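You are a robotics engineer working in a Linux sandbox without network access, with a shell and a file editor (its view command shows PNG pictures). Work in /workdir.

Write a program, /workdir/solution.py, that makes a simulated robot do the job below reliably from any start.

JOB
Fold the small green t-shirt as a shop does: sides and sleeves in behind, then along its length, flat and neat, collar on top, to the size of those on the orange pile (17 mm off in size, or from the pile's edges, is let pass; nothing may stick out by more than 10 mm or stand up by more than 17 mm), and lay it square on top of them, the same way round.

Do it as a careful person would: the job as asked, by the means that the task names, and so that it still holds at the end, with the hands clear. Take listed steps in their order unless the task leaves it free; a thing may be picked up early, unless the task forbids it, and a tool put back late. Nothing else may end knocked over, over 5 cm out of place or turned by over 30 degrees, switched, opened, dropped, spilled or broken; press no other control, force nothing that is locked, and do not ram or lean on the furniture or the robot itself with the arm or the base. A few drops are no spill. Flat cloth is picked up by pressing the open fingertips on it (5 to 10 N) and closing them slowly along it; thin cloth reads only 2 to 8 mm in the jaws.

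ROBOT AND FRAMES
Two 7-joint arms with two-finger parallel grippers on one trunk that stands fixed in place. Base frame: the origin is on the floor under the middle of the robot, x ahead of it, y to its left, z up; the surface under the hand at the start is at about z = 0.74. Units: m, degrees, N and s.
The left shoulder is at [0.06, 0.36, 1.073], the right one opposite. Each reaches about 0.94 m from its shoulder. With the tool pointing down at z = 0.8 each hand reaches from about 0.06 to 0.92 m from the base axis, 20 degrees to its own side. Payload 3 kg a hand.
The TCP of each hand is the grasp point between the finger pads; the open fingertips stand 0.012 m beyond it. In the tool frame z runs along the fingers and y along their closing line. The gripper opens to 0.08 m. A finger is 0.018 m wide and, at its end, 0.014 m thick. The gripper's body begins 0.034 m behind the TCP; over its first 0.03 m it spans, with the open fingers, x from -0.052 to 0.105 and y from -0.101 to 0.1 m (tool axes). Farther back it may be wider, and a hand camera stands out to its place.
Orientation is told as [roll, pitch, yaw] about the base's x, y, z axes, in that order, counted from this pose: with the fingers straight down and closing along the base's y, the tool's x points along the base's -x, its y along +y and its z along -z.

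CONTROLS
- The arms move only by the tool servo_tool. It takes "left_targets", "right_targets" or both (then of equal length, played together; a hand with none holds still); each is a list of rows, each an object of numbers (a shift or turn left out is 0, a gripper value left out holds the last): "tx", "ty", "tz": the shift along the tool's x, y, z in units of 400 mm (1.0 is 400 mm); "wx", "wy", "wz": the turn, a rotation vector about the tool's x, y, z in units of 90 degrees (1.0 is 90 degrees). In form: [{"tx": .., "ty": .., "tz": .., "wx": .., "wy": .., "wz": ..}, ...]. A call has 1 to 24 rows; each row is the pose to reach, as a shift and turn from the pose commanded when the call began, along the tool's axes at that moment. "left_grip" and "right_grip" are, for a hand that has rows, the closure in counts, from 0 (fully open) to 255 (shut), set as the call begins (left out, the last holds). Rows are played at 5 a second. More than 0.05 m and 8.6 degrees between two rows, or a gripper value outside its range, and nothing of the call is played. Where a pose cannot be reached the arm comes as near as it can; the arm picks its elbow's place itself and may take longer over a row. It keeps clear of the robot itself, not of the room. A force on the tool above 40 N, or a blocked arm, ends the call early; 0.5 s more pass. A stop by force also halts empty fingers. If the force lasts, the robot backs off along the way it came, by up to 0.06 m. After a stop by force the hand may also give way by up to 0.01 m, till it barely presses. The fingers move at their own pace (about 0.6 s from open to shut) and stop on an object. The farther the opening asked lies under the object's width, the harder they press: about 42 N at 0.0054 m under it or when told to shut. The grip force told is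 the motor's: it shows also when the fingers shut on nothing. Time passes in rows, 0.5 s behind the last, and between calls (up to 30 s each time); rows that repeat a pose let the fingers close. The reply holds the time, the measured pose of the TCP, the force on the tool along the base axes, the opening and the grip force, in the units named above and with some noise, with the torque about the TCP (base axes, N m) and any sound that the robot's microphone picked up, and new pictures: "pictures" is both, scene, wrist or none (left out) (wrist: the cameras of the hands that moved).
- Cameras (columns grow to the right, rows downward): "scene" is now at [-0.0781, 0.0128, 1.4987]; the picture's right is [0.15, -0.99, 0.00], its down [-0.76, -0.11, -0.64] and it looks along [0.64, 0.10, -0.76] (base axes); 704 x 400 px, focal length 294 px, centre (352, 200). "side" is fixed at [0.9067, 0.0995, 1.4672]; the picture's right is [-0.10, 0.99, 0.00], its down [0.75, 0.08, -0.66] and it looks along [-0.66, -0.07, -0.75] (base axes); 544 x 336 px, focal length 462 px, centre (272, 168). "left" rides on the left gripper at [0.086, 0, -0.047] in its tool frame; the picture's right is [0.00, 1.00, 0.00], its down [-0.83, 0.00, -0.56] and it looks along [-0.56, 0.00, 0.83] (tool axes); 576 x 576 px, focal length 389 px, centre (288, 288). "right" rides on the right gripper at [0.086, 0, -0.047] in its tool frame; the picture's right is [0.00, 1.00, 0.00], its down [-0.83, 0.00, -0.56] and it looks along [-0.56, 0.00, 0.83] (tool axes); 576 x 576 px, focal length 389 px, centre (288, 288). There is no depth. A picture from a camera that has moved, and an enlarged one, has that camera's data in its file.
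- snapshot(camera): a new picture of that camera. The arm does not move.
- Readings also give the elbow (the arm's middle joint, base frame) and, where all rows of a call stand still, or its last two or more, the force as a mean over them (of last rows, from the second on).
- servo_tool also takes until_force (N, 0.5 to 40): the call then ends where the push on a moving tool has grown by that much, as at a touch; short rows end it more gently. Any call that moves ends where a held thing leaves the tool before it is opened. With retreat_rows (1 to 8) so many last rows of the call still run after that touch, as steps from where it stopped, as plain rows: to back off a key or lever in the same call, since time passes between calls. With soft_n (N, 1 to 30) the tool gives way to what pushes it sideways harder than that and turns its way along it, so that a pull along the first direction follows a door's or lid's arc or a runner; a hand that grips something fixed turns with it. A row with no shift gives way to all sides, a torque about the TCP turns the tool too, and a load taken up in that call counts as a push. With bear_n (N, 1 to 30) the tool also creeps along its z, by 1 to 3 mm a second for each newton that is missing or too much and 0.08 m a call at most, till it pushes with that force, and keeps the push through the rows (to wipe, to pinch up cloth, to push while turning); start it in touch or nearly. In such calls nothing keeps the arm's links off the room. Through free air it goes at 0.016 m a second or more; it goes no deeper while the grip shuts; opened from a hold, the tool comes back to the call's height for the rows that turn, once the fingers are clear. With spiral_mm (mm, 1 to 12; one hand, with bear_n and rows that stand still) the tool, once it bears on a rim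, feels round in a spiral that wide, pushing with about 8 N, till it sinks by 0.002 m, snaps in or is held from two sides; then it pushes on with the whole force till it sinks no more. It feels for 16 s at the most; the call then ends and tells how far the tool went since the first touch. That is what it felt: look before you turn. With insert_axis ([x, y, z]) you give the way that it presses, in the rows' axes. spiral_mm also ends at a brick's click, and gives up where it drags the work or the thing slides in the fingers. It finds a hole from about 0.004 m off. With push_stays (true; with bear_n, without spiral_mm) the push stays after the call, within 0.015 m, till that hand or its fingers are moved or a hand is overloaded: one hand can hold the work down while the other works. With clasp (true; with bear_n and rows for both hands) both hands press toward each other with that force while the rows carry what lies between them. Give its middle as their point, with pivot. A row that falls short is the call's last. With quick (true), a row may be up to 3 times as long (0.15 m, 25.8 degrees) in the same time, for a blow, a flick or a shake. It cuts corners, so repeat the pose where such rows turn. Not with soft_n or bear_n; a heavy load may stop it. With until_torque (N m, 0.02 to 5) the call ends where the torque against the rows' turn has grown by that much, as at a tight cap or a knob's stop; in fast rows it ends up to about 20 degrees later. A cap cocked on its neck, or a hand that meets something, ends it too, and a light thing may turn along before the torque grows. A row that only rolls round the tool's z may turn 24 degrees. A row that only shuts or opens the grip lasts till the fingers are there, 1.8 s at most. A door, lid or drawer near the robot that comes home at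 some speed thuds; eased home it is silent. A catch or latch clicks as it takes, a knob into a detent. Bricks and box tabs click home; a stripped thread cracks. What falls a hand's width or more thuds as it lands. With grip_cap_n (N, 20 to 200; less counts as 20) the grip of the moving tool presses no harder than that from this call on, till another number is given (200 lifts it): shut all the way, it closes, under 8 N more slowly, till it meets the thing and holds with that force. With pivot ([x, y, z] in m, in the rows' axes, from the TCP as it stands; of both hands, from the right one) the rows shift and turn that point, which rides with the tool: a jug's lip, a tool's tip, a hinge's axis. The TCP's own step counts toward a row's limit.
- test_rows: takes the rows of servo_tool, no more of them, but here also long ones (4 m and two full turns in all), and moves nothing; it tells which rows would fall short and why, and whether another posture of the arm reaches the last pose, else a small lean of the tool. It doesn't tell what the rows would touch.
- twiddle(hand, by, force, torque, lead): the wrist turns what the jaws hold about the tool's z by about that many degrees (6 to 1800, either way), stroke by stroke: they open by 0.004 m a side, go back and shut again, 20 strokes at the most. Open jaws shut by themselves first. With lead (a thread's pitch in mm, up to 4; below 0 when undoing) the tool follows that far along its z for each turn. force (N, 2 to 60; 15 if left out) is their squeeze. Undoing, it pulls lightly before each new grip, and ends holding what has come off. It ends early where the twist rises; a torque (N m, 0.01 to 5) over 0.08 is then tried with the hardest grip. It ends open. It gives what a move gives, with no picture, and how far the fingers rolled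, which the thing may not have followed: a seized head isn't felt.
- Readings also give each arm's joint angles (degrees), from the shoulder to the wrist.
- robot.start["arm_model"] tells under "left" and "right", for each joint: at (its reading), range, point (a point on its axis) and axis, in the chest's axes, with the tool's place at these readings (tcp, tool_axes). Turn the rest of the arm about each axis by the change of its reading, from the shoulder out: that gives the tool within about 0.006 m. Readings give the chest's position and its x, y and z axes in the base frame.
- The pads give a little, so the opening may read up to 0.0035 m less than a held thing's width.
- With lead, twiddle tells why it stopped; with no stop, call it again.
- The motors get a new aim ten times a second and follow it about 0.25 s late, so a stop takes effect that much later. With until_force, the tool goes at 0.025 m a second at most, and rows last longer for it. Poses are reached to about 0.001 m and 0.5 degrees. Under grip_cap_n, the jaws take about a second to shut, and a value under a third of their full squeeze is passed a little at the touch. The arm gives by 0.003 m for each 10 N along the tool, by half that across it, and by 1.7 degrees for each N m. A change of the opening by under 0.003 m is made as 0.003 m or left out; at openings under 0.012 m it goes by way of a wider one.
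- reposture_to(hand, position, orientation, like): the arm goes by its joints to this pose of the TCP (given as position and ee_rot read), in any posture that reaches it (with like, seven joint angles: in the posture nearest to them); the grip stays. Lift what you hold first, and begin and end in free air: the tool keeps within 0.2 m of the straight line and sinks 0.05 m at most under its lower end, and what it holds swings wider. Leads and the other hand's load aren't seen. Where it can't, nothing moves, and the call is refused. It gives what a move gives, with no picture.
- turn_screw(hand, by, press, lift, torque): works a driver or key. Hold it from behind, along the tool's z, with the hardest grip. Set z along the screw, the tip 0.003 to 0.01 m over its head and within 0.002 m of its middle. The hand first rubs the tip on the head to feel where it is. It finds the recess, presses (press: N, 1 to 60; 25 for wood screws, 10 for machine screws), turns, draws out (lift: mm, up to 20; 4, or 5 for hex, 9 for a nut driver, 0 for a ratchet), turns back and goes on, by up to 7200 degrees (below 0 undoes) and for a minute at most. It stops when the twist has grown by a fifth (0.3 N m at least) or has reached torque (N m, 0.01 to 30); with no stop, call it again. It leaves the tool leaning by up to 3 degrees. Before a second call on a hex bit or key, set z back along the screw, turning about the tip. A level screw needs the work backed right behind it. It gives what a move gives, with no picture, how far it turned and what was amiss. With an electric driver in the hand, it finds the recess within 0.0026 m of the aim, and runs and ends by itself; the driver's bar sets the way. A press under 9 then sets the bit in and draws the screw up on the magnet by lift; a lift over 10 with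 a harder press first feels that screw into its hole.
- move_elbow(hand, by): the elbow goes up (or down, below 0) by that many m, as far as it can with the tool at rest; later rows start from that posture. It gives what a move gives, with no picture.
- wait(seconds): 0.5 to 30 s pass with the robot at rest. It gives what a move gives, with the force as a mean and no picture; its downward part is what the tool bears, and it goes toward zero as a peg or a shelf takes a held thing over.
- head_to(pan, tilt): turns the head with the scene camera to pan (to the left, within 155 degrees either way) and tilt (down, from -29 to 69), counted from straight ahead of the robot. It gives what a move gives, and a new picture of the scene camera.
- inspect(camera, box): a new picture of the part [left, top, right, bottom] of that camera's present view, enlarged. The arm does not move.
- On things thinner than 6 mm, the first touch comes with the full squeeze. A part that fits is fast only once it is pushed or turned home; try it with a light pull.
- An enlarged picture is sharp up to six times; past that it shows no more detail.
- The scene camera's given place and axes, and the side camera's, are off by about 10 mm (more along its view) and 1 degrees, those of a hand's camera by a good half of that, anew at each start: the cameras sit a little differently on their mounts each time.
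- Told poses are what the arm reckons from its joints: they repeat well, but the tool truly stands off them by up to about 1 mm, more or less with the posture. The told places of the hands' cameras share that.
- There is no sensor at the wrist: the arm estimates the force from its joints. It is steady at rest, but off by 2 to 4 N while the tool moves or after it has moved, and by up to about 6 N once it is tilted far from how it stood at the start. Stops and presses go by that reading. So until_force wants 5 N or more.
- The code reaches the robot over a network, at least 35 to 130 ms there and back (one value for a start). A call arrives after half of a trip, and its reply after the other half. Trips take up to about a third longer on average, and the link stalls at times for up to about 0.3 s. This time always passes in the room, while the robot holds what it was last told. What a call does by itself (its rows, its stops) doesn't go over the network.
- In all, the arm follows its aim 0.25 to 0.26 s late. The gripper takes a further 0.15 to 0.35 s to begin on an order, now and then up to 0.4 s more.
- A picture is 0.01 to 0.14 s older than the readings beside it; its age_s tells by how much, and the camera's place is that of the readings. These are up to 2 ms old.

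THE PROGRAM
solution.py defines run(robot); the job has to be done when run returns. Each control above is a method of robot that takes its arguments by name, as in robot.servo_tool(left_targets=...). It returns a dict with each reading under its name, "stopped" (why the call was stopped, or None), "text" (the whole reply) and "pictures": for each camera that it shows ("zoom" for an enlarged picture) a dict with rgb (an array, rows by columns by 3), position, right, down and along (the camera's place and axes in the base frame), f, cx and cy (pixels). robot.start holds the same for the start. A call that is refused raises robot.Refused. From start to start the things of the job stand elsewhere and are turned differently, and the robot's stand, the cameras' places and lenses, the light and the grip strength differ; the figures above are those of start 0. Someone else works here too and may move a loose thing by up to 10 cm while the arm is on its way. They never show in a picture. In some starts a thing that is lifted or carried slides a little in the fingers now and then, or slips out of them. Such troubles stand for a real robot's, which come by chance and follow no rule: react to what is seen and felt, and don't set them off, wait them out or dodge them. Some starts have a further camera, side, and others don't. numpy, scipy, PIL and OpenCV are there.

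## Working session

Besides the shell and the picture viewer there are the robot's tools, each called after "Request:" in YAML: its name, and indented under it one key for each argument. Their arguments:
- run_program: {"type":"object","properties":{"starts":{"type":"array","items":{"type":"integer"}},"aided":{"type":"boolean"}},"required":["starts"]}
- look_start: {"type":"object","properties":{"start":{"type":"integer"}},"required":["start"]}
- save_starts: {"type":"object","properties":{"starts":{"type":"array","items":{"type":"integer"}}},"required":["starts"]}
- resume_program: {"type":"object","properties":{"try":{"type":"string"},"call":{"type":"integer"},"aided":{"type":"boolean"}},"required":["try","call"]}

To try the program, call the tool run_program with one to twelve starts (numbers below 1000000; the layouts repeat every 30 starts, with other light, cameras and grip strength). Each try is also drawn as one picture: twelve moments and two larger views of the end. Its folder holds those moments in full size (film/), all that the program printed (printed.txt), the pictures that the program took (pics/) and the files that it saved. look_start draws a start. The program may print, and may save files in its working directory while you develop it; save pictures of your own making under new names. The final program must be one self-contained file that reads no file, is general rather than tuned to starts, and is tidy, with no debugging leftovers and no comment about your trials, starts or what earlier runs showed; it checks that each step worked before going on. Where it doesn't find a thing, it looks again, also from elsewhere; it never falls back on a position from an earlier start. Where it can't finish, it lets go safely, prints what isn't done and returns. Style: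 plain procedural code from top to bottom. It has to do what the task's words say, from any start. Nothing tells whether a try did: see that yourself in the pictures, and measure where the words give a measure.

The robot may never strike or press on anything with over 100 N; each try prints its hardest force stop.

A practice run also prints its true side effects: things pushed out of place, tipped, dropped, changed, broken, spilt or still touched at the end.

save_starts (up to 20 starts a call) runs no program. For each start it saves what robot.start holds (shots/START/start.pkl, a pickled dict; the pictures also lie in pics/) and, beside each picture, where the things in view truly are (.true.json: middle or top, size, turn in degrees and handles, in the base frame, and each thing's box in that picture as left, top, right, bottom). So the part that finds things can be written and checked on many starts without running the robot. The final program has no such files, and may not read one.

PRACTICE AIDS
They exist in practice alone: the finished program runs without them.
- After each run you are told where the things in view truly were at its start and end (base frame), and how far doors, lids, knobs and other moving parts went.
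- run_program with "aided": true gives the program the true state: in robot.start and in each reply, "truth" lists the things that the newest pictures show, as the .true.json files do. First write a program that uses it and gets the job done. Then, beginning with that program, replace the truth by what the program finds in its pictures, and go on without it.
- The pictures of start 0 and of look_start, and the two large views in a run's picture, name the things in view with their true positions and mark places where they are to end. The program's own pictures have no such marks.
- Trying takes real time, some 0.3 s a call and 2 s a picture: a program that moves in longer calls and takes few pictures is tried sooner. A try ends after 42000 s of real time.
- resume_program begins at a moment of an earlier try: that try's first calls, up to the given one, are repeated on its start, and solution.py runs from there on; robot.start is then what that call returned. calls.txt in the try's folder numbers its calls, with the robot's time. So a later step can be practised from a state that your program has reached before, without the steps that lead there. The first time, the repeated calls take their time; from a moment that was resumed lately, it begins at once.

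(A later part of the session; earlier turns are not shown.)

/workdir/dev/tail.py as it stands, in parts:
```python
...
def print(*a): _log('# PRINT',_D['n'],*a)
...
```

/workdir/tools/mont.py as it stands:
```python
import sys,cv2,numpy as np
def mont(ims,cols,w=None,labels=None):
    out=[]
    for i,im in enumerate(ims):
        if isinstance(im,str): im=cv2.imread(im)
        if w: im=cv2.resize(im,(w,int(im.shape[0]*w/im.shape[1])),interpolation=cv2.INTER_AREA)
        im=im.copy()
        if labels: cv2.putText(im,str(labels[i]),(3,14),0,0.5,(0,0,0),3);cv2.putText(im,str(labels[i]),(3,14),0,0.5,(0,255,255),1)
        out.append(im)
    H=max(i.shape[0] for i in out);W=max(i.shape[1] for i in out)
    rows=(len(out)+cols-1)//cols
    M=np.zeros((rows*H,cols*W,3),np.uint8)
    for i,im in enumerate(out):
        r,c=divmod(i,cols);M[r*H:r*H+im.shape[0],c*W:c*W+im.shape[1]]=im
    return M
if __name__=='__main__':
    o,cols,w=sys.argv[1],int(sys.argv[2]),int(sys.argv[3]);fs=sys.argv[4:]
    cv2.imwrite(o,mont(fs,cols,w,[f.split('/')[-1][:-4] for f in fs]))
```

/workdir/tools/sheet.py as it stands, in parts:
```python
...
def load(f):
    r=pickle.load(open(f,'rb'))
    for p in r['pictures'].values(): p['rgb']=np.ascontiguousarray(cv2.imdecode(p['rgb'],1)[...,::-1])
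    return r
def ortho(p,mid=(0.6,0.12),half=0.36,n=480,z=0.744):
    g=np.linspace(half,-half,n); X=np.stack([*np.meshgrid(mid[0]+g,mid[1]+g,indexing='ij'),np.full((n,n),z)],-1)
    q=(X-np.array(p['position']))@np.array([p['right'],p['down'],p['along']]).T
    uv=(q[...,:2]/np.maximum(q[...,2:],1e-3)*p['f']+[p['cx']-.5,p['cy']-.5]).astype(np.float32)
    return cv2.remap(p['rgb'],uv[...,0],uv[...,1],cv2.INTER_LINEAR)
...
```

```bash
cd /workdir && cat src/p6_*.py src/p7_*.py
```

```text
# ---------------------------------------------------------------- spreading the shirt out

def work_line():
    """Where the spread shirt's hem is to lie: near the robot, with the sleeves clear of the pile."""
    y = max(0.05, pile_corners(world["pile"])[:, 1].max() + 0.275)
    return np.array([max(0.385, table_edge(y) + 0.02), y])


def work_middle():
    return work_line() + [0.17, 0]


def lay_toward_robot(grasp, length, drag, farthest, wipe):
    """Lifts what both hands hold till it hangs and lays it out towards the robot."""
    end, way = work_line() + [0.03, 0], np.array([-1.0, 0])
    path = laying_path(end, way, min(length, farthest - end[0]), drag, TABLE, 0)
    top = TABLE + length + 0.05
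    over = (grasp["middle"] + path[0][0]) / 2
    rise = [(grasp["middle"], max(TABLE + 0.1, pose_of("left")[2]), grasp["facing"]), (over, top, 0), (path[0][0], top, 0)]
    carry_pair(grasp, rise, hold=2)
    carry_pair(grasp, [(path[0][0], TABLE + length - 0.01, 0)] + path[1:])
    let_go(HANDS, wipe * way)


def farthest_hem():
    """How far out a hem may lie for both hands to pinch its corners with upright fingers."""
    return 0.06 + np.sqrt(0.765 ** 2 - (0.21 + work_line()[1]) ** 2)


def shake_out(shirt, choice):
    """Hangs the shirt from one tip, takes its lowest end with the other hand and lays it down stretched between them."""
    spokes = shirt["points"] - shirt["middle"]
    length = np.linalg.norm(spokes, axis=1)
    tips = np.flatnonzero(length == np.max([np.roll(length, k) for k in range(-20, 21)], axis=0))
    tips = sorted(tips, key=lambda tip: 0.3 * spokes[tip, 1] - length[tip])
    poses = [pinch_pose("right", shirt["points"][tip] - 0.014 * unit(spokes[tip]), unit(spokes[tip]), 0)[0] for tip in tips
             if shirt["points"][tip, 0] > table_edge(shirt["points"][tip, 1]) + 0.02]
    poses = [pose for pose in poses if pose is not None]
    if not poses:
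        return drag_to_middle(shirt)
    hold_by_tip_and_tail(poses[choice % len(poses)])


def drag_to_middle(shirt):
    hand = "left" if shirt["middle"][1] > 0 else "right"
    nearest = shirt["points"][np.linalg.norm(shirt["points"] - work_middle(), axis=1).argmin()]
    way = unit(nearest - shirt["middle"])
    pinch({hand: pinch_pose(hand, nearest - 0.02 * way, way, 0)[0]}, 0.05, 0.001)
    carry({hand: [shifted(pose_of(hand), up=0.1), make_pose(work_middle(), TABLE + 0.4, pose_of(hand)[3]),
                  make_pose(work_middle(), TABLE + 0.07, pose_of(hand)[3])]})
    let_go([hand], (0, 0), 0.05)


def hold_by_tip_and_tail(tip):
    pinch({"right": tip}, 0.04, 0.001)
    x, y = work_line() + [0.12, 0]
    y = min(y + 0.12, np.sqrt(0.8 ** 2 - (x - 0.06) ** 2) - 0.36)
    carry({"right": [shifted(pose_of("right"), up=0.1)] + [make_pose((x, y + aside), TABLE + up, 0) for aside, up in (
        (-0.15, 0.3), (0, 0.53), (-0.03, 0.40), (-0.37, 0.21))]})
    move({"left": viewpoint("left", (x, y + 0.03), 0.36)}, step=0.08, turn=18, quick=True)
    tail = shirt_in(photograph("left"), TABLE + 0.008)
    if not tail:
        raise Setback("the hanging end of the shirt is not to be seen")
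    end = tail["points"][tail["points"][:, 1].argmax()]
    way = unit(end - tail["points"][np.linalg.norm(tail["points"] - end, axis=1) < 0.05].mean(axis=0))
    trace("tail", end, way)
    pinch({"left": pinch_pose("left", end - 0.012 * way, way, 0)[0]}, 0.04, 0.001)
    grasp = dict(pair_grasp(), span=0.36)
    grasp["right"] = 0.0
    carry_pair(grasp, [(work_middle(), TABLE + 0.36, 0)])
    carry_pair(dict(grasp, span=0.54), [(work_middle(), TABLE + 0.36, 0)], step=0.005, until_force=5)
    grasp = pair_grasp()
    trace("span", grasp["span"])
    lay_toward_robot(dict(grasp, span=grasp["span"] - 0.01), 0.31, 0.05, farthest_hem(), 0.02)


def hold_by_shoulders(shirt, frame):
    spots = []
    for side in (1, -1):
        way = unit(0.4 * side * frame["u"] - frame["v"])
        place = on_shirt(frame, 0.12 * side, 0.05)
        spots.append((place + (edge_from(shirt, place, way) - 0.014) * way, way))
    lay_toward_robot(pinch_pair(spots, 0.04, 0.0022), 0.38, 0.04, farthest_hem(), 0.035)


def hem_corner(shirt, frame, side, half_width=HALF_WIDTH):
    """The seen corner of the hem on one side."""
    inside = on_shirt(frame, side * (half_width - 0.022), LENGTH - 0.022)
    return inside + sum(way * edge_from(shirt, inside, way) for way in (side * frame["u"], frame["v"]))


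def hold_by_hem(shirt, frame):
    spots = [(hem_corner(shirt, frame, side) - 0.015 * side * frame["u"] - 0.014 * frame["v"], frame["v"]) for side in (1, -1)]
    lay_toward_robot(pinch_pair(spots, 0.04, 0.0022, scoop=3), 0.40, 0.045, 0.9, 0.04)


def spread_out():
    """Works the shirt open till it lies flat and face down with its hem towards the robot."""
    last, shakes = None, 0
    for _ in range(14):
        shirt = find_shirt(work_middle() + [0.04, 0])
        body, hem, top = read_outline(shirt)
        flat = body["score"] > 0.85 and body["v"][0] < -0.95
        trace("look", last, body["score"], hem["score"], top["score"], shirt["front_up"], shirt["area"])
        if flat and not shirt["front_up"]:
            return
        try:
            if flat:
                last = "ends"
                side = np.sign(body["u"][1])
                corner = hem_corner(shirt, body, side) - 0.014 * (side * body["u"] + body["v"])
                hold_by_tip_and_tail(pinch_pose("right", corner, side * body["u"], 0)[0])
            elif hem["score"] > 0.8 and (last != "hem" or body["score"] > 0.7):
                last = "hem"
                hold_by_hem(shirt, hem)
            elif top["score"] > 0.75 and last != "shoulders":
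                last = "shoulders"
                hold_by_shoulders(shirt, top)
            else:
                last, shakes = "ends", shakes + 1
                shake_out(shirt, (shakes - 1) // 2)
        except Setback as setback:
            print(f"Spreading the shirt: {setback}.")
            last = None if isinstance(setback, Missed) else last
            put_down_and_clear()
    raise Setback("the shirt would not lie flat")


# ---------------------------------------------------------------- folding

def arc(start, end, end_z, height, yaw):
    return [make_pose(start + (end - start) * (1 - np.cos(angle)) / 2,
                      TOUCH + 0.005 + (end_z - TOUCH - 0.005) * angle / np.pi + height * np.sin(angle), yaw)
            for angle in np.linspace(0, np.pi, 9)[1:]]


def face_down_frame(shirt, weight):
    """The shirt's axes with u towards the robot's left."""
    frame = fit_outline(shirt, weight)
    if frame["score"] < 0.6 or frame["v"][0] > -0.85:
        raise Setback("the shirt no longer lies straight")
    return dict(frame, u=frame["u"] * np.sign(frame["u"][1]))


def fold_side(side, other_done):
    """Takes the sleeve's end and the hem's corner of one side (+1 is the left) and folds that side onto the back."""
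    shirt = find_shirt(work_line() + [0.21, 0])
    u, v = shirt_model()[0].T
    frame = face_down_frame(shirt, 1.0 * ((np.abs(u) < 0.135) | (v > 0.2)) * ((u * side > -0.07) | (not other_done)))
    outward, width = side * frame["u"], world["pile"]["size"][1] - 0.003
    across, along = (shirt["points"] - frame["collar"]) @ outward, (shirt["points"] - frame["collar"]) @ frame["v"]
    sleeve = (along > 0.095) & (along < 0.15) & (across > 0.12)
    if not sleeve.any():
        raise Setback("a sleeve is not where it was expected")
    sleeve_v = np.clip(along[sleeve][across[sleeve].argmax()] + 0.012, 0.115, 0.14)
    sleeve_u = np.median(across[sleeve & (np.abs(along - sleeve_v) < 0.008)]) - 0.014
    corner = hem_corner(shirt, frame, side) - frame["collar"]
    takes = [(sleeve_u, sleeve_v, width, 0.768), (corner @ outward - 0.014, corner @ frame["v"] - 0.018, width - TAPER, 0.763)]
    places, ends = [], []
    for (u, v, wanted, z), allowance in zip(takes, FOLD_ALLOWANCE):
        line = wanted / 2
        if other_done:
            line = wanted - edge_from(shirt, on_shirt(frame, 0, min(v, LENGTH - 0.04)), -outward, reach=0.15)
        places.append(on_shirt(frame, side * u, v))
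        ends.append((on_shirt(frame, side * (2 * line - u + allowance), v), z + 0.004 * other_done * (v < 0.2)))
        trace("fold", side, u, v, line)
    plans = []
    for hands in (HANDS, HANDS[::-1]):
        poses, costs = zip(*(pinch_pose(hand, place, outward, 0) for hand, place in zip(hands, places)))
        strain = sum(np.linalg.norm(leaned(hand, make_pose(*end, 0))[4:]) for hand, end in zip(hands, ends))
        plans.append((sum(costs) + 0.7 * strain + 3 * (SIDE[hands[0]] != side), dict(zip(hands, poses))))
    poses = min(plans, key=lambda plan: plan[0])[1]
    pinch(poses, 0.04, 0.0015)
    carry({hand: arc(place, *end, 0.42 * np.linalg.norm(end[0] - place), poses[hand][3])
           for hand, place, end in zip(poses, places, ends)}, step=0.035)
    let_go(HANDS, -0.035 * outward)


def side_line(patch, start, way, outward, distances):
    """A straight line through the outline beside a run of places: a point on it and its way."""
    places = [start + distance * way for distance in distances]
    edge = np.array([place + outward * edge_from(patch, place, outward, reach=0.16) for place in places])
    line = cv2.fitLine(edge.astype(np.float32), cv2.DIST_L2, 0, 0.01, 0.01).ravel().astype(float)
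    return line[2:], line[:2] * np.sign(line[:2] @ way)


def read_strip():
    """Measures the shirt with both sides folded in: its axes and its width at the shoulders, the middle and the hem."""
    strip = find_shirt(work_line() + [0.21, 0], TABLE + 0.008)
    down = np.linalg.eigh(np.cov(np.argwhere(strip["mask"]).T))[1][:, 1]
    down *= -np.sign(down[0])
    aside = -left_of(down)
    along = (strip["points"] - strip["middle"]) @ down
    collar = strip["middle"] + along.min() * down
    edges = np.array([[edge_from(strip, collar + v * down, side * aside, reach=0.16) for side in (1, -1)] for v in (0.07, 0.13, 0.22, 0.3, 0.39)])
    trace("strip", edges.sum(axis=1), np.ptp(along), down)
    return strip, {"collar": collar, "u": aside, "v": down}, edges.sum(axis=1)


def fold_length():
    """Takes the hem's two corners and lays them on the shoulders."""
    strip, frame, widths = read_strip()
    corners = [hem_corner(strip, frame, side, widths[-1] / 2) for side in (1, -1)]
    middle = np.mean(corners, axis=0)
    spots = [(corner + unit(middle - corner) * min(0.014, np.linalg.norm(middle - corner) - 0.069) - 0.016 * frame["v"], frame["v"])
             for corner in corners]
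    grasp = pinch_pair(spots, 0.052, 0.003, scoop=8)
    hem = (grasp["middle"] - frame["collar"]) @ frame["v"]
    pull = max(0.0, frame["collar"][0] - 0.82) * frame["v"]
    end = on_shirt(frame, 0, 2 * world["pile"]["size"][0] - hem + LENGTH_ALLOWANCE) + pull
    facing = heading(-frame["v"])
    path = [(grasp["middle"] + pull, TOUCH + 0.02, facing)] + [(pose[:2], pose[2], facing) for pose in arc(grasp["middle"] + pull, end, 0.778, 0.14, 0)[1:]]
    carry_pair(grasp, path, step=0.04)
    let_go(HANDS, -0.035 * frame["v"])
    return frame["collar"] + pull + 0.11 * frame["v"], -frame["v"]


def read_packet(guess, way, floor=TABLE):
    """Measures the folded shirt whose collar points about that way: middle, way, size and the two corners of its fold."""
    patch = find_shirt(guess, floor + 0.012, 0.44)
    box = cv2.boxPoints(cv2.minAreaRect((patch["points"] * 1000).astype(np.float32))) / 1000
    way = max((unit(box[k] - box[k - 1]) for k in range(4)), key=lambda side: side @ way)
    aside = left_of(way)
    fold, fold_way = side_line(patch, patch["middle"], aside, -way, np.arange(-0.06, 0.061, 0.015))
    sides = [side_line(patch, fold, way, side * aside, np.arange(0.025, 0.11, 0.015)) for side in (1, -1)]
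    corners = [fold + fold_way * ((place - fold) @ left_of(run)) / (fold_way @ left_of(run)) for place, run in sides]
    size = np.ptp(patch["points"] @ np.array([way, aside]).T, axis=0)
    trace("packet", box.mean(axis=0), heading(way), size, corners)
    return dict(patch, middle=box.mean(axis=0), way=way, size=size, corners=corners)


def turn_packet(packet):
    """Presses the open fingers on the packet and slides it round till its collar points the other way from the pile's."""
    turn = wrap(180 * (world["pile"]["way"][0] > 0) - heading(packet["way"]), -90)
    y = max(work_line()[1], 0.11)
    goal = np.array([max(0.5, table_edge(y) + 0.135), y])
    if abs(turn) < 20:
        return packet
    start = make_pose(packet["middle"] - 0.01 * packet["way"], TABLE + 0.08, heading(packet["way"]))
    travel({"left": start})
    move({"left": shifted(start, up=-0.055)}, step=0.01, until_force=8)
    stay(["left"], hold=3, bear_n=6)
    move({"left": make_pose(goal, pose_of("left")[2], start[3] + 1.04 * turn)}, turn=7, bear_n=6)
    move({"left": shifted(pose_of("left"), up=0.08)}, step=0.03)
    return read_packet(goal, toward(heading(packet["way"]) + turn))
```

```bash
cd /workdir && cat src/p8_*.py src/p9_*.py dev/tail.py dev/x1.py
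```

```text
# ---------------------------------------------------------------- the pile

def in_pile_axes(pile, places):
    return (places - pile["middle"]) @ np.array([pile["way"], left_of(pile["way"])]).T


def pile_corners(pile):
    return pile["middle"] + np.array([[1, 1], [1, -1], [-1, -1], [-1, 1]]) * pile["size"] / 2 @ np.array([pile["way"], left_of(pile["way"])])


def pile_in(picture, covered):
    """The pile's middle, size (length, width) and the way its collar points."""
    colours = colour_map(picture, TABLE + PILE_HEIGHT - 0.006)
    patch = biggest_patch(colours["orange"] | covered * (colours["green"] | colours["yellow"]), colours["seen"])
    if not patch or not 0.02 < patch["area"] < 0.075:
        return None
    box = cv2.boxPoints(cv2.minAreaRect((patch["points"] * 1000).astype(np.float32))) / 1000
    middle, way = box.mean(axis=0), unit(max(box[1] - box[0], box[2] - box[1], key=np.linalg.norm))
    if (world["pile"]["way"] if world["pile"] else middle - patch["middle"]) @ way < 0:
        way = -way
    size = np.ptp(box @ np.array([way, left_of(way)]).T, axis=0)
    trace("pile", middle, heading(way), size, (middle - patch["middle"]) @ way, patch["whole"])
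    return {"middle": middle, "way": way, "size": world["pile"]["size"] if world["pile"] else size, "whole": patch["whole"]}


def find_pile(hands=HANDS[::-1], covered=False):
    guess = world["pile"]["middle"] if world["pile"] else (0.6, -0.33)
    world["pile"] = search("orange pile", lambda picture: pile_in(picture, covered), hands, guess, 0.5)
    return world["pile"]


def pushed(pile, side, slant, turn, length):
    """Where a push on one side (its inward way in degrees from the collar's) takes the pile, step by step."""
    steps, middle = [pile], pile["middle"]
    for part in np.arange(0.5, 6) / 6:
        middle = middle + length / 6 * toward(heading(pile["way"]) + side + slant + part * turn)
        steps.append(dict(pile, middle=middle, way=toward(heading(pile["way"]) + (part + 1 / 12) * turn)))
    return steps


def pushing_pose(pile, side, gap=0.0):
    inward = toward(heading(pile["way"]) + side)
    half = pile["size"][int(side % 180 != 0)] / 2
    return make_pose(pile["middle"] - (half + 0.012 + gap) * inward, TABLE + 0.019, wrap(heading(inward) + 180, 40), 30 * inward)


def slide_pile(cost, good_enough, covered):
    """Pushes the pile along the table with the right hand's open fingers till its cost is small enough."""
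    for _ in range(4):
        expected = world["pile"]
        pile = find_pile(covered=covered)
        if not world["pushed"] and np.linalg.norm(pile["middle"] - expected["middle"]) > 0.025:
            world["home"] = pile
        if cost(pile) < good_enough:
            return
        plans = [(side, pushed(pile, side, slant, bend * length, length), 0.05 * length + 0.0002 * abs(slant))
                 for side in (90, -90, 0, 180) for slant in (-15, 0, 15)
                 for bend in np.arange(-150, 151, 30) for length in np.arange(0.02, 0.36, 0.015)]
        plans.sort(key=lambda plan: cost(plan[1][-1]) + plan[2])
        for side, steps, _ in plans:
            path = [pushing_pose(pile, side, 0.025)] + [pushing_pose(step, side) for step in steps]
            on_table = all((corners[:, 0] > table_edge(corners[:, 1]) + 0.005).all() for corners in map(pile_corners, steps))
            if on_table and all(reaches("right", pose) and -118 < pose[3] < 195 for pose in path):
                break
        if cost(steps[-1]) > cost(pile) - 0.005:
            break
        trace("push", side, steps[-1]["middle"], heading(steps[-1]["way"]), cost(steps[-1]))
        travel({"right": shifted(path[0], up=0.22)})
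        again = pile_in(photograph("right"), covered)
        if again and again["whole"] and np.linalg.norm(again["middle"] - pile["middle"]) > 0.025:
            continue
        move({"right": shifted(path[0], up=0.08)})
        if move({"right": path[0]}, step=0.01, until_force=10)["stopped"]:
            move({"right": shifted(path[0], up=0.1)})
            continue
        world.update(pushed=True, pile=None)
        try:
            move({"right": path[1:]}, step=0.012, turn=3)
        finally:
            world["pile"] = steps[-1]
        back = pushing_pose(steps[-1], side, 0.03)
        move({"right": [back, shifted(back, up=0.1)]}, step=0.02)
    else:
        pile = find_pile(covered=covered)
    if cost(pile) > 2 * good_enough:
        raise Setback("the pile would not slide to its place")


def fetch_pile(packet):
    """Slides the pile to where the left hand reaches over all of it."""
    def cost(pile):
        corners = pile_corners(pile)
        stretch = np.sort(np.linalg.norm(corners - SHOULDER["left"][:2], axis=1))
        far_left = np.linalg.norm(corners[0 if pile["way"][0] > 0 else 2] - SHOULDER["left"][:2])
        return max(0, far_left - 0.84) + 2 * max(0, corners[:, 1].max() + 0.07 - packet["points"][:, 1].min())

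    slide_pile(cost, 0.025, False)


def return_pile(covered):
    home = world["home"]
    if world["pushed"]:
        slide_pile(lambda pile: np.linalg.norm(pile["middle"] - home["middle"]) + 0.0008 * abs(wrap(heading(pile["way"]) - heading(home["way"]))),
                   0.022, covered)


def lay_on_pile(packet, pile):
    """Takes the face-down packet by the corners of its fold and lays it on the pile, which turns it front up."""
    middle = np.mean(packet["corners"], axis=0)
    spots = [(corner + 0.015 * unit(middle - corner) + 0.014 * packet["way"], -packet["way"]) for corner in packet["corners"]]
    grasp = pinch_pair(spots, 0.045, 0.004)
    top, length = TABLE + PILE_HEIGHT, pile["size"][0]
    facing = wrap(heading(pile["way"]) * 2) / 2
    end = pile["middle"] - (length / 2 - RELEASE_INSET) * pile["way"]
    path = laying_path(end, -pile["way"], length - 0.02, 0.005, top, facing, last=0.03)
    carry_pair(grasp, [(grasp["middle"] + 0.03 * packet["way"], TABLE + 0.12, grasp["facing"]),
                       (grasp["middle"] + 0.1 * packet["way"], top + length + 0.03, grasp["facing"])], step=0.035)
    grasp["span"] += 0.004
    carry_pair(grasp, [(path[0][0], top + length + 0.03, facing)], step=0.035, hold=4)
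    carry_pair(grasp, path[1:], step=0.025)
    let_go(HANDS, -0.04 * pile["way"], 0.03)


# ---------------------------------------------------------------- the job

def persist(step, *arguments):
    """Does a step, and does it again from a new look where the fingers missed the cloth."""
    for _ in range(2):
        try:
            return step(*arguments)
        except Missed as missed:
            print(f"Trying again: {missed}.")
    return step(*arguments)


def fold_and_lay():
    spread_out()
    persist(fold_side, 1, False)
    persist(fold_side, -1, True)
    packet = turn_packet(read_packet(*persist(fold_length)))
    fetch_pile(packet)
    pile = find_pile(HANDS)
    persist(lambda: lay_on_pile(read_packet(packet["middle"], packet["way"]), pile))
    laid = read_packet(pile["middle"], pile["way"], TABLE + PILE_HEIGHT)
    trace("laid", in_pile_axes(pile, laid["points"]).min(0), in_pile_axes(pile, laid["points"]).max(0))
    return_pile(True)


def run(robot):
    world.update(robot=robot, reading=robot.start, pile=None, pushed=False, mount={hand: np.zeros(6) for hand in HANDS})
    try:
        survey_table()
        world["home"] = find_pile()
        fold_and_lay()
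    except Setback as setback:
        print(f"Not done: {setback}.")
    put_down_and_clear()


# ================= development wrapper =================
import time as _time, pickle as _pickle, os as _os, builtins as _b, traceback as _tb
_D={'n':0,'t0':_time.time()}
def _fmt(a):
    if isinstance(a,(float,np.floating)): return '%.4g'%a if abs(a)>=1 else ('%.4f'%a).rstrip('0')
    if isinstance(a,(list,tuple,np.ndarray)): return '['+','.join(_fmt(x) for x in a)+']'
    return str(a)
def _log(*a):
    with open('log.txt','a') as f: _b.print(*[_fmt(x) for x in a],file=f)
def trace(*a): _log('#',_D['n'],*a)
def print(*a): _log('# PRINT',_D['n'],*a)
def startno(): return int(_os.getcwd().split('start')[-1].split('_')[0])
class _Proxy:
    def __init__(s,r): s.r=r; s.start=r.start; s.Refused=r.Refused
    def __getattr__(s,name):
        def call(**kw):
            if name=='servo_tool' and _D.get('watch') and any(holds(h) for h in HANDS): kw.setdefault('pictures',_D['watch'])
            r=getattr(s.r,name)(**kw); _D['n']+=1
            import sys; f=sys._getframe(1); who=[]
            while f and len(who)<5: who.append(f.f_code.co_name); f=f.f_back
            q=r if 'left_position' in r else world['reading']
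            _log('[%d]'%_D['n'],'t=%s w=%.0f'%(q['time'],_time.time()-_D['t0']),'<'.join(w for w in who if w not in('move','call','<lambda>')),*([f"{h[0]}:{_fmt(q[h+'_position'])}{_fmt(np.round(q[h+'_ee_rot']))} F{_fmt(np.round(q[h+'_ft_force']))} w{q[h+'_grip_width']}" for h in HANDS] if name!='snapshot' else []),'STOP '+str(r['stopped'])[:100] if r.get('stopped') else '')
            for ln in r['text'].split('\n'):
                if not ln.startswith(('time:','left_','right_','chest','head pan','taken')) and 'allow a turn' not in ln and ln.strip(): _log('    TXT',ln[:250])
            if 'left_joint angles' in r: _log('    q',np.round(r['left_joint angles']),np.round(r['right_joint angles']))
            for t in r.get('truth') or []:
                if 'green' in t['name']: _log('    T green',t['own_corners'],'neck',t['neck'],'top',t['top_z'],'corners',np.array(t['corners'])[:,:2])
                elif 'orange' in t['name'] and name=='snapshot': _log('    T orange',t['centre'],t['yaw']+90)
            if r.get('pictures'):
                out={k:(v if k!='pictures' else {c:{a:(b if a!='rgb' else cv2.imencode('.jpg',b[...,::-1],[1,97])[1]) for a,b in p.items()} for c,p in v.items()}) for k,v in r.items()}
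                out['world']={k:v for k,v in world.items() if k!='robot'}; out['who']=who
                _pickle.dump(out,open('r%03d.pkl'%_D['n'],'wb'))
            return r
        return call
def resume_from(robot,path,n):
    world.update(_pickle.load(open('/workdir/runs/%s/r%03d.pkl'%(path,n),'rb'))['world'],robot=robot); _D['n']=n
    world['reading']=robot.wait(seconds=0.5)
_run=run
def run(robot):
    try: (experiment if 'experiment' in globals() else _run)(_Proxy(robot))
    except Exception: _log('# EXC',_tb.format_exc())
    _log('# END')
def experiment(robot):
    world.update(robot=robot, reading=robot.start, pile=None, pushed=False, mount={hand: np.zeros(6) for hand in HANDS})
    survey_table()
    world["home"] = find_pile()
    s=find_shirt(work_middle())
    fetch_pile({'points':np.array([[0.5,max(work_line()[1],0.11)-0.095]])})
    find_pile(HANDS)
    return_pile(False)
    put_down_and_clear()
```

```bash
cd /workdir && ls runs | tail -8 && ls runs/016_start2 | head -40 && cat tools/sheet.py && cat tools/tops.py && grep -E '^#|STOP|TXT|orange' runs/016_start21/log.txt | cut -c1-220
```

```text
014_start300
015_start300
016_start14
016_start16
016_start2
016_start21
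016_start26
016_start6
calls.txt
film
film.png
log.txt
pics
printed.txt
r002.pkl
r004.pkl
r006.pkl
r008.pkl
r010.pkl
r012.pkl
r014.pkl
r016.pkl
r018.pkl
r020.pkl
r022.pkl
r028.pkl
r030.pkl
r036.pkl
r038.pkl
r040.pkl
r042.pkl
r048.pkl
solution.py
# sheet.py out run cols width [cams] [from] [to]: top views (ortho) for snapshots, scene crops otherwise
import sys,glob,pickle,cv2,numpy as np,re
sys.path.insert(0,'/workdir/tools')
from mont import mont
def load(f):
    r=pickle.load(open(f,'rb'))
    for p in r['pictures'].values(): p['rgb']=np.ascontiguousarray(cv2.imdecode(p['rgb'],1)[...,::-1])
    return r
def ortho(p,mid=(0.6,0.12),half=0.36,n=480,z=0.744):
    g=np.linspace(half,-half,n); X=np.stack([*np.meshgrid(mid[0]+g,mid[1]+g,indexing='ij'),np.full((n,n),z)],-1)
    q=(X-np.array(p['position']))@np.array([p['right'],p['down'],p['along']]).T
    uv=(q[...,:2]/np.maximum(q[...,2:],1e-3)*p['f']+[p['cx']-.5,p['cy']-.5]).astype(np.float32)
    return cv2.remap(p['rgb'],uv[...,0],uv[...,1],cv2.INTER_LINEAR)
if __name__=='__main__':
    out,pat,cols,w,kinds=sys.argv[1],sys.argv[2],int(sys.argv[3]),int(sys.argv[4]),sys.argv[5]
    sl=eval('slice(%s)'%sys.argv[6]) if len(sys.argv)>6 else slice(None)
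    ims=[];lab=[]
    for d in sorted(sum([glob.glob('/workdir/runs/'+q) for q in pat.split(',')],[]),key=lambda s:int(re.findall(r'start(\d+)',s)[0])):
        row=[]
        for f in sorted(glob.glob(d+'/r[0-9]*.pkl')):
            r=load(f)
            for c,p in r['pictures'].items():
                snap='left_position' not in r
                if c in('left','right') and snap and 't' in kinds: im=ortho(p)
                elif c=='scene' and 's' in kinds: im=cv2.resize(p['rgb'][:,152:552],(480,480))
                elif c in('left','right') and not snap and 'w' in kinds: im=p['rgb']
                elif c in('left','right') and snap and 'r' in kinds: im=p['rgb']
                elif c=='zoom' and 'z' in kinds: im=p['rgb']
                else: continue
                row.append((im[...,::-1],d.split('start')[1]+':'+f[-7:-4]+c[0]))
        row=row[sl]
        while len(row)%cols and len(row)>1: row.append((np.zeros((8,8,3),np.uint8),''))
        ims+=[a for a,b in row];lab+=[b for a,b in row]
    cv2.imwrite(out,mont(ims,cols,w,lab))
# tops.py out pat cols width [slice]: cropped top views centred on the green mask
import sys;sys.path.insert(0,'/workdir/tools')
from sheet import *
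out,pat,cols,w=sys.argv[1],sys.argv[2],int(sys.argv[3]),int(sys.argv[4])
sl=eval('slice(%s)'%sys.argv[5]) if len(sys.argv)>5 else slice(None)
half=float(sys.argv[6]) if len(sys.argv)>6 else 0.28
ims=[];lab=[]
for d in sorted(sum([glob.glob('/workdir/runs/'+q) for q in pat.split(',')],[]),key=lambda s:int(re.findall(r'start(\d+)',s)[0])):
    row=[]
    for f in sorted(glob.glob(d+'/r[0-9]*.pkl')):
        r=load(f)
        if 'left_position' in r: continue
        for c,p in r['pictures'].items():
            if c not in('left','right'): continue
            t=[t for t in r.get('truth') or [] if 'green' in t['name']]
            mid=t[0]['centre'][:2] if t else (0.58,0.13)
            im=ortho(p,mid,half)[...,::-1]; im=np.clip(im*(185/max(np.percentile(im,80),50)),0,255).astype(np.uint8)
            row.append((im,d.split('start')[1]+':'+f[-7:-4]+(' z%.3f'%t[0]['top_z'] if t else '')))
    row=row[sl]
    while len(row)%cols and len(row)>1 and cols%len(row): row.append((np.zeros((8,8,3),np.uint8),''))
    ims+=[a for a,b in row];lab+=[b for a,b in row]
cv2.imwrite(out,mont(ims,cols,w,lab))
    T orange [0.653,-0.415,0.771] 1
    T orange [0.663,-0.411,0.75] -1
    T orange [0.653,-0.415,0.771] 1
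    T orange [0.663,-0.411,0.75] -1
    T orange [0.653,-0.415,0.771] 1
    T orange [0.663,-0.411,0.75] -1
    T orange [0.653,-0.415,0.771] 1
    T orange [0.663,-0.411,0.75] -1
    T orange [0.653,-0.415,0.771] 1
    T orange [0.663,-0.411,0.75] -1
    T orange [0.653,-0.415,0.771] 1
    T orange [0.663,-0.411,0.75] -1
    T orange [0.653,-0.415,0.771] 1
    T orange [0.663,-0.411,0.75] -1
# 14 survey 7 [0.0035,-0.0003,-0.0079,0.0067,0.0042,0.0031,0.3184,-0.0035] [-0.5548,0.1448,-0.13,0.3934,0.1052,-0.0526,0.2648,0.3313,0.0589,-1.09,0.3365,0.309,-0.2081,-0.04]
    T orange [0.653,-0.415,0.771] 1
    T orange [0.663,-0.411,0.75] -1
# 16 pile [0.6486,-0.4079] 0.9827 [0.2156,0.1794] 0.002 True
    T orange [0.653,-0.415,0.771] 1
    T orange [0.663,-0.411,0.75] -1
    T orange [0.653,-0.415,0.771] 1
    T orange [0.663,-0.411,0.75] -1
# 20 pile [0.6503,-0.4107] 1.259 [0.2165,0.1779] 0.0024 True
# 20 push 90 [0.6313,-0.2875] 16.26 0
    T orange [0.653,-0.415,0.771] 1
    T orange [0.663,-0.411,0.75] -1
# 22 pile [0.6481,-0.4168] 1.13 [0.2143,0.1791] 0.0017 True
    T orange [0.634,-0.287,0.771] 18
    T orange [0.643,-0.279,0.75] 17
# 28 pile [0.6313,-0.2833] 18.7 [0.2153,0.1772] 0.002 True
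    T orange [0.634,-0.287,0.771] 18
    T orange [0.643,-0.279,0.75] 17
# 30 pile [0.6307,-0.2863] 18.63 [0.215,0.1782] 0.0019 True
    T orange [0.634,-0.287,0.771] 18
    T orange [0.643,-0.279,0.75] 17
# 32 pile [0.6321,-0.2844] 19.26 [0.2158,0.177] 0.0022 True
# 32 push -90 [0.6534,-0.407] 0.5101 0.0053
    T orange [0.634,-0.287,0.771] 18
    T orange [0.643,-0.279,0.75] 17
# 34 pile [0.6342,-0.2835] 19.55 [0.2153,0.1802] 0.0021 True
[37] t=61.2 w=81 slide_pile<return_pile<experiment<run l:[0.4,0.4699,1.05][-0.,0.,-60] F[2,-0.,-1] w0.0799 r:[0.6336,-0.2529,0.762][-1,30,98] F[-1,1,1] w0.0799 STOP stopped in row 12 (right hand): the force on the tool p
    TXT stops so far: 1, the hardest at 40 N
    TXT stopped in row 12 (right hand): the force on the tool passed its limit at 40 N (the readings are from after the stop); the commanded pose is now the measured one
# EXC Traceback (most recent call last):
# END
```

```bash
cd /workdir && cat > /tmp/t2.py <<'E'
import sys; sys.path.insert(0,'/workdir/tools')
from sheet import *
ims=[];lab=[]
for d,n in (('016_start21',16),('016_start21',30),('016_start2',16),('016_start6',16),('016_start14',16),('016_start26',16)):
    r=load('/workdir/runs/%s/r%03d.pkl'%(d,n)); p=list(r['pictures'].values())[0]
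    t=[t for t in r['truth'] if 'orange' in t['name']]
    if n==16 and d.endswith('21'): print(t)
    c=t[0]['centre'][:2]
    im=ortho(p,c,0.16,640,0.78)[...,::-1].copy()
    for q in t:
        yaw=np.radians(q['yaw']); s=q['size']
        R=np.array([[np.cos(yaw),-np.sin(yaw)],[np.sin(yaw),np.cos(yaw)]])
        P=np.array([[1,1],[1,-1],[-1,-1],[-1,1]])*np.array(s[:2])/2@R.T+q['centre'][:2]
        uv=np.c_[(c[1]-P[:,1])/0.32*640+320,(c[0]-P[:,0])/0.32*640+320]
        cv2.polylines(im,[uv.round().astype(np.int32)],True,(255,0,0),1)
    ims.append(im);lab.append(d+str(n))
cv2.imwrite('/workdir/view/a.png',mont(ims,3,600,lab))
E
python /tmp/t2.py
```

```text
[{'name': 'folded orange t-shirt', 'centre': [0.653, -0.415, 0.771], 'size': [0.189, 0.229, 0.021], 'yaw': -89.0, 'tilt': 0, 'foot_top_z': [0.761, 0.782]}, {'name': 'folded orange t-shirt', 'centre': [0.663, -0.411, 0.75], 'size': [0.189, 0.229, 0.021], 'yaw': -91.0, 'tilt': 0, 'foot_top_z': [0.738, 0.762]}]Traceback (most recent call last):
  File "/tmp/t2.py", line 8, in <module>
    c=t[0]['centre'][:2]
      ~^^^
IndexError: list index out of range
```

View /workdir/view/a.png

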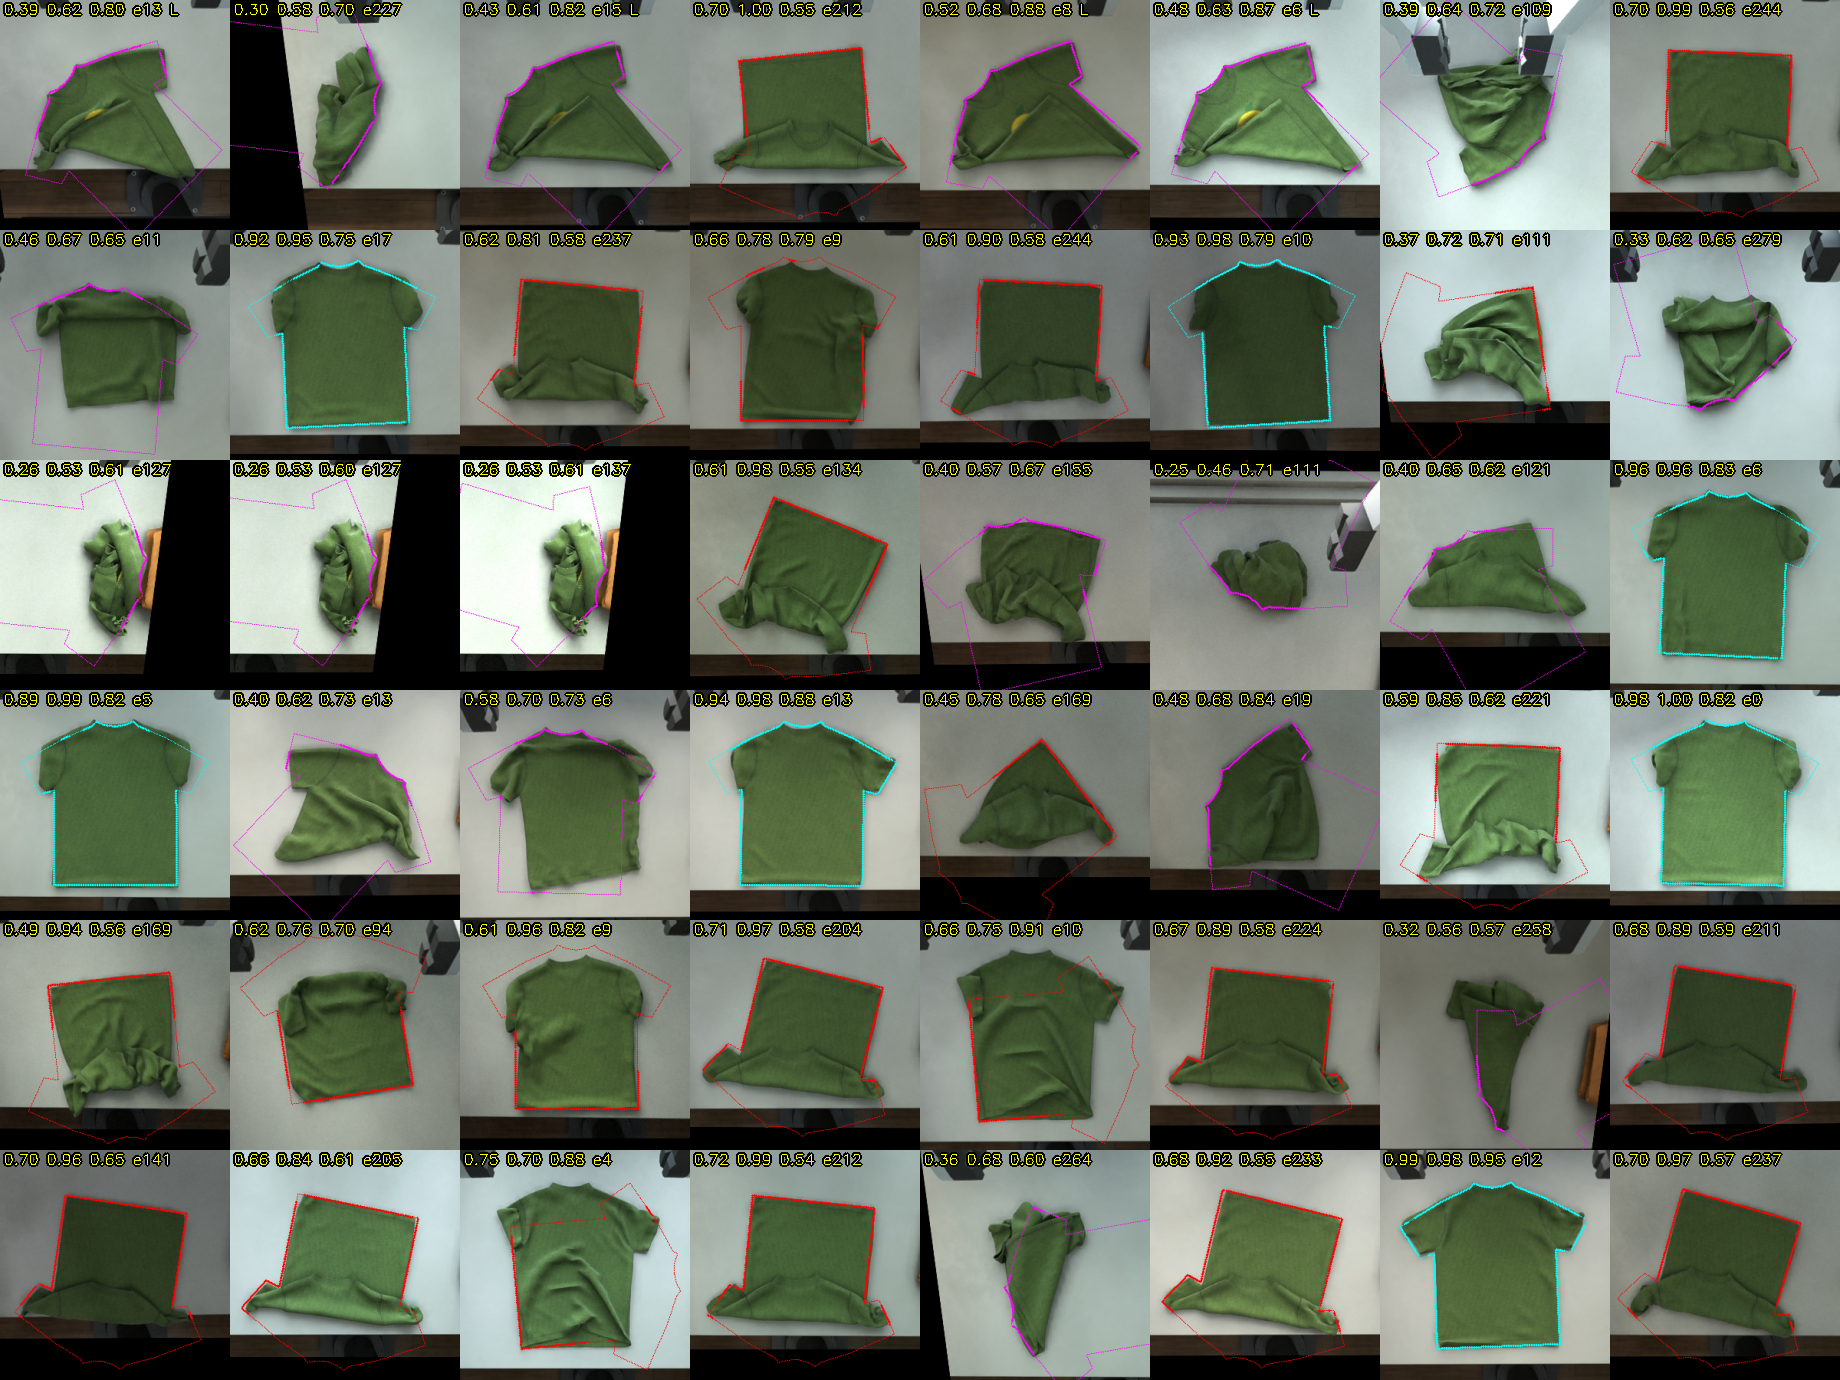

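```bash
cd /workdir && cat > /tmp/t2.py <<'E'
import sys; sys.path.insert(0,'/workdir/tools')
from sheet import *
ims=[];lab=[]
for d,n in (('016_start21',16),('016_start21',30),('016_start2',20),('016_start6',20),('016_start14',20),('016_start26',20)):
    r=load('/workdir/runs/%s/r%03d.pkl'%(d,n)); p=list(r['pictures'].values())[0]
    t=[t for t in r['truth'] if 'orange' in t['name']]
    if not t: continue
    c=t[0]['centre'][:2]
    im=ortho(p,c,0.16,640,0.78)[...,::-1].copy()
    for q in t:
        yaw=np.radians(q['yaw']); s=q['size']
        R=np.array([[np.cos(yaw),-np.sin(yaw)],[np.sin(yaw),np.cos(yaw)]])
        P=np.array([[1,1],[1,-1],[-1,-1],[-1,1]])*np.array(s[:2])/2@R.T+q['centre'][:2]
        uv=np.c_[(c[1]-P[:,1])/0.32*640+320,(c[0]-P[:,0])/0.32*640+320]
        cv2.polylines(im,[uv.round().astype(np.int32)],True,(255,0,0),1)
    ims.append(im);lab.append(d+' '+str(n)+str(np.round(p['position'],2)))
cv2.imwrite('/workdir/view/a.png',mont(ims,3,560,lab))
E
python /tmp/t2.py
```

```text
(no output)
```

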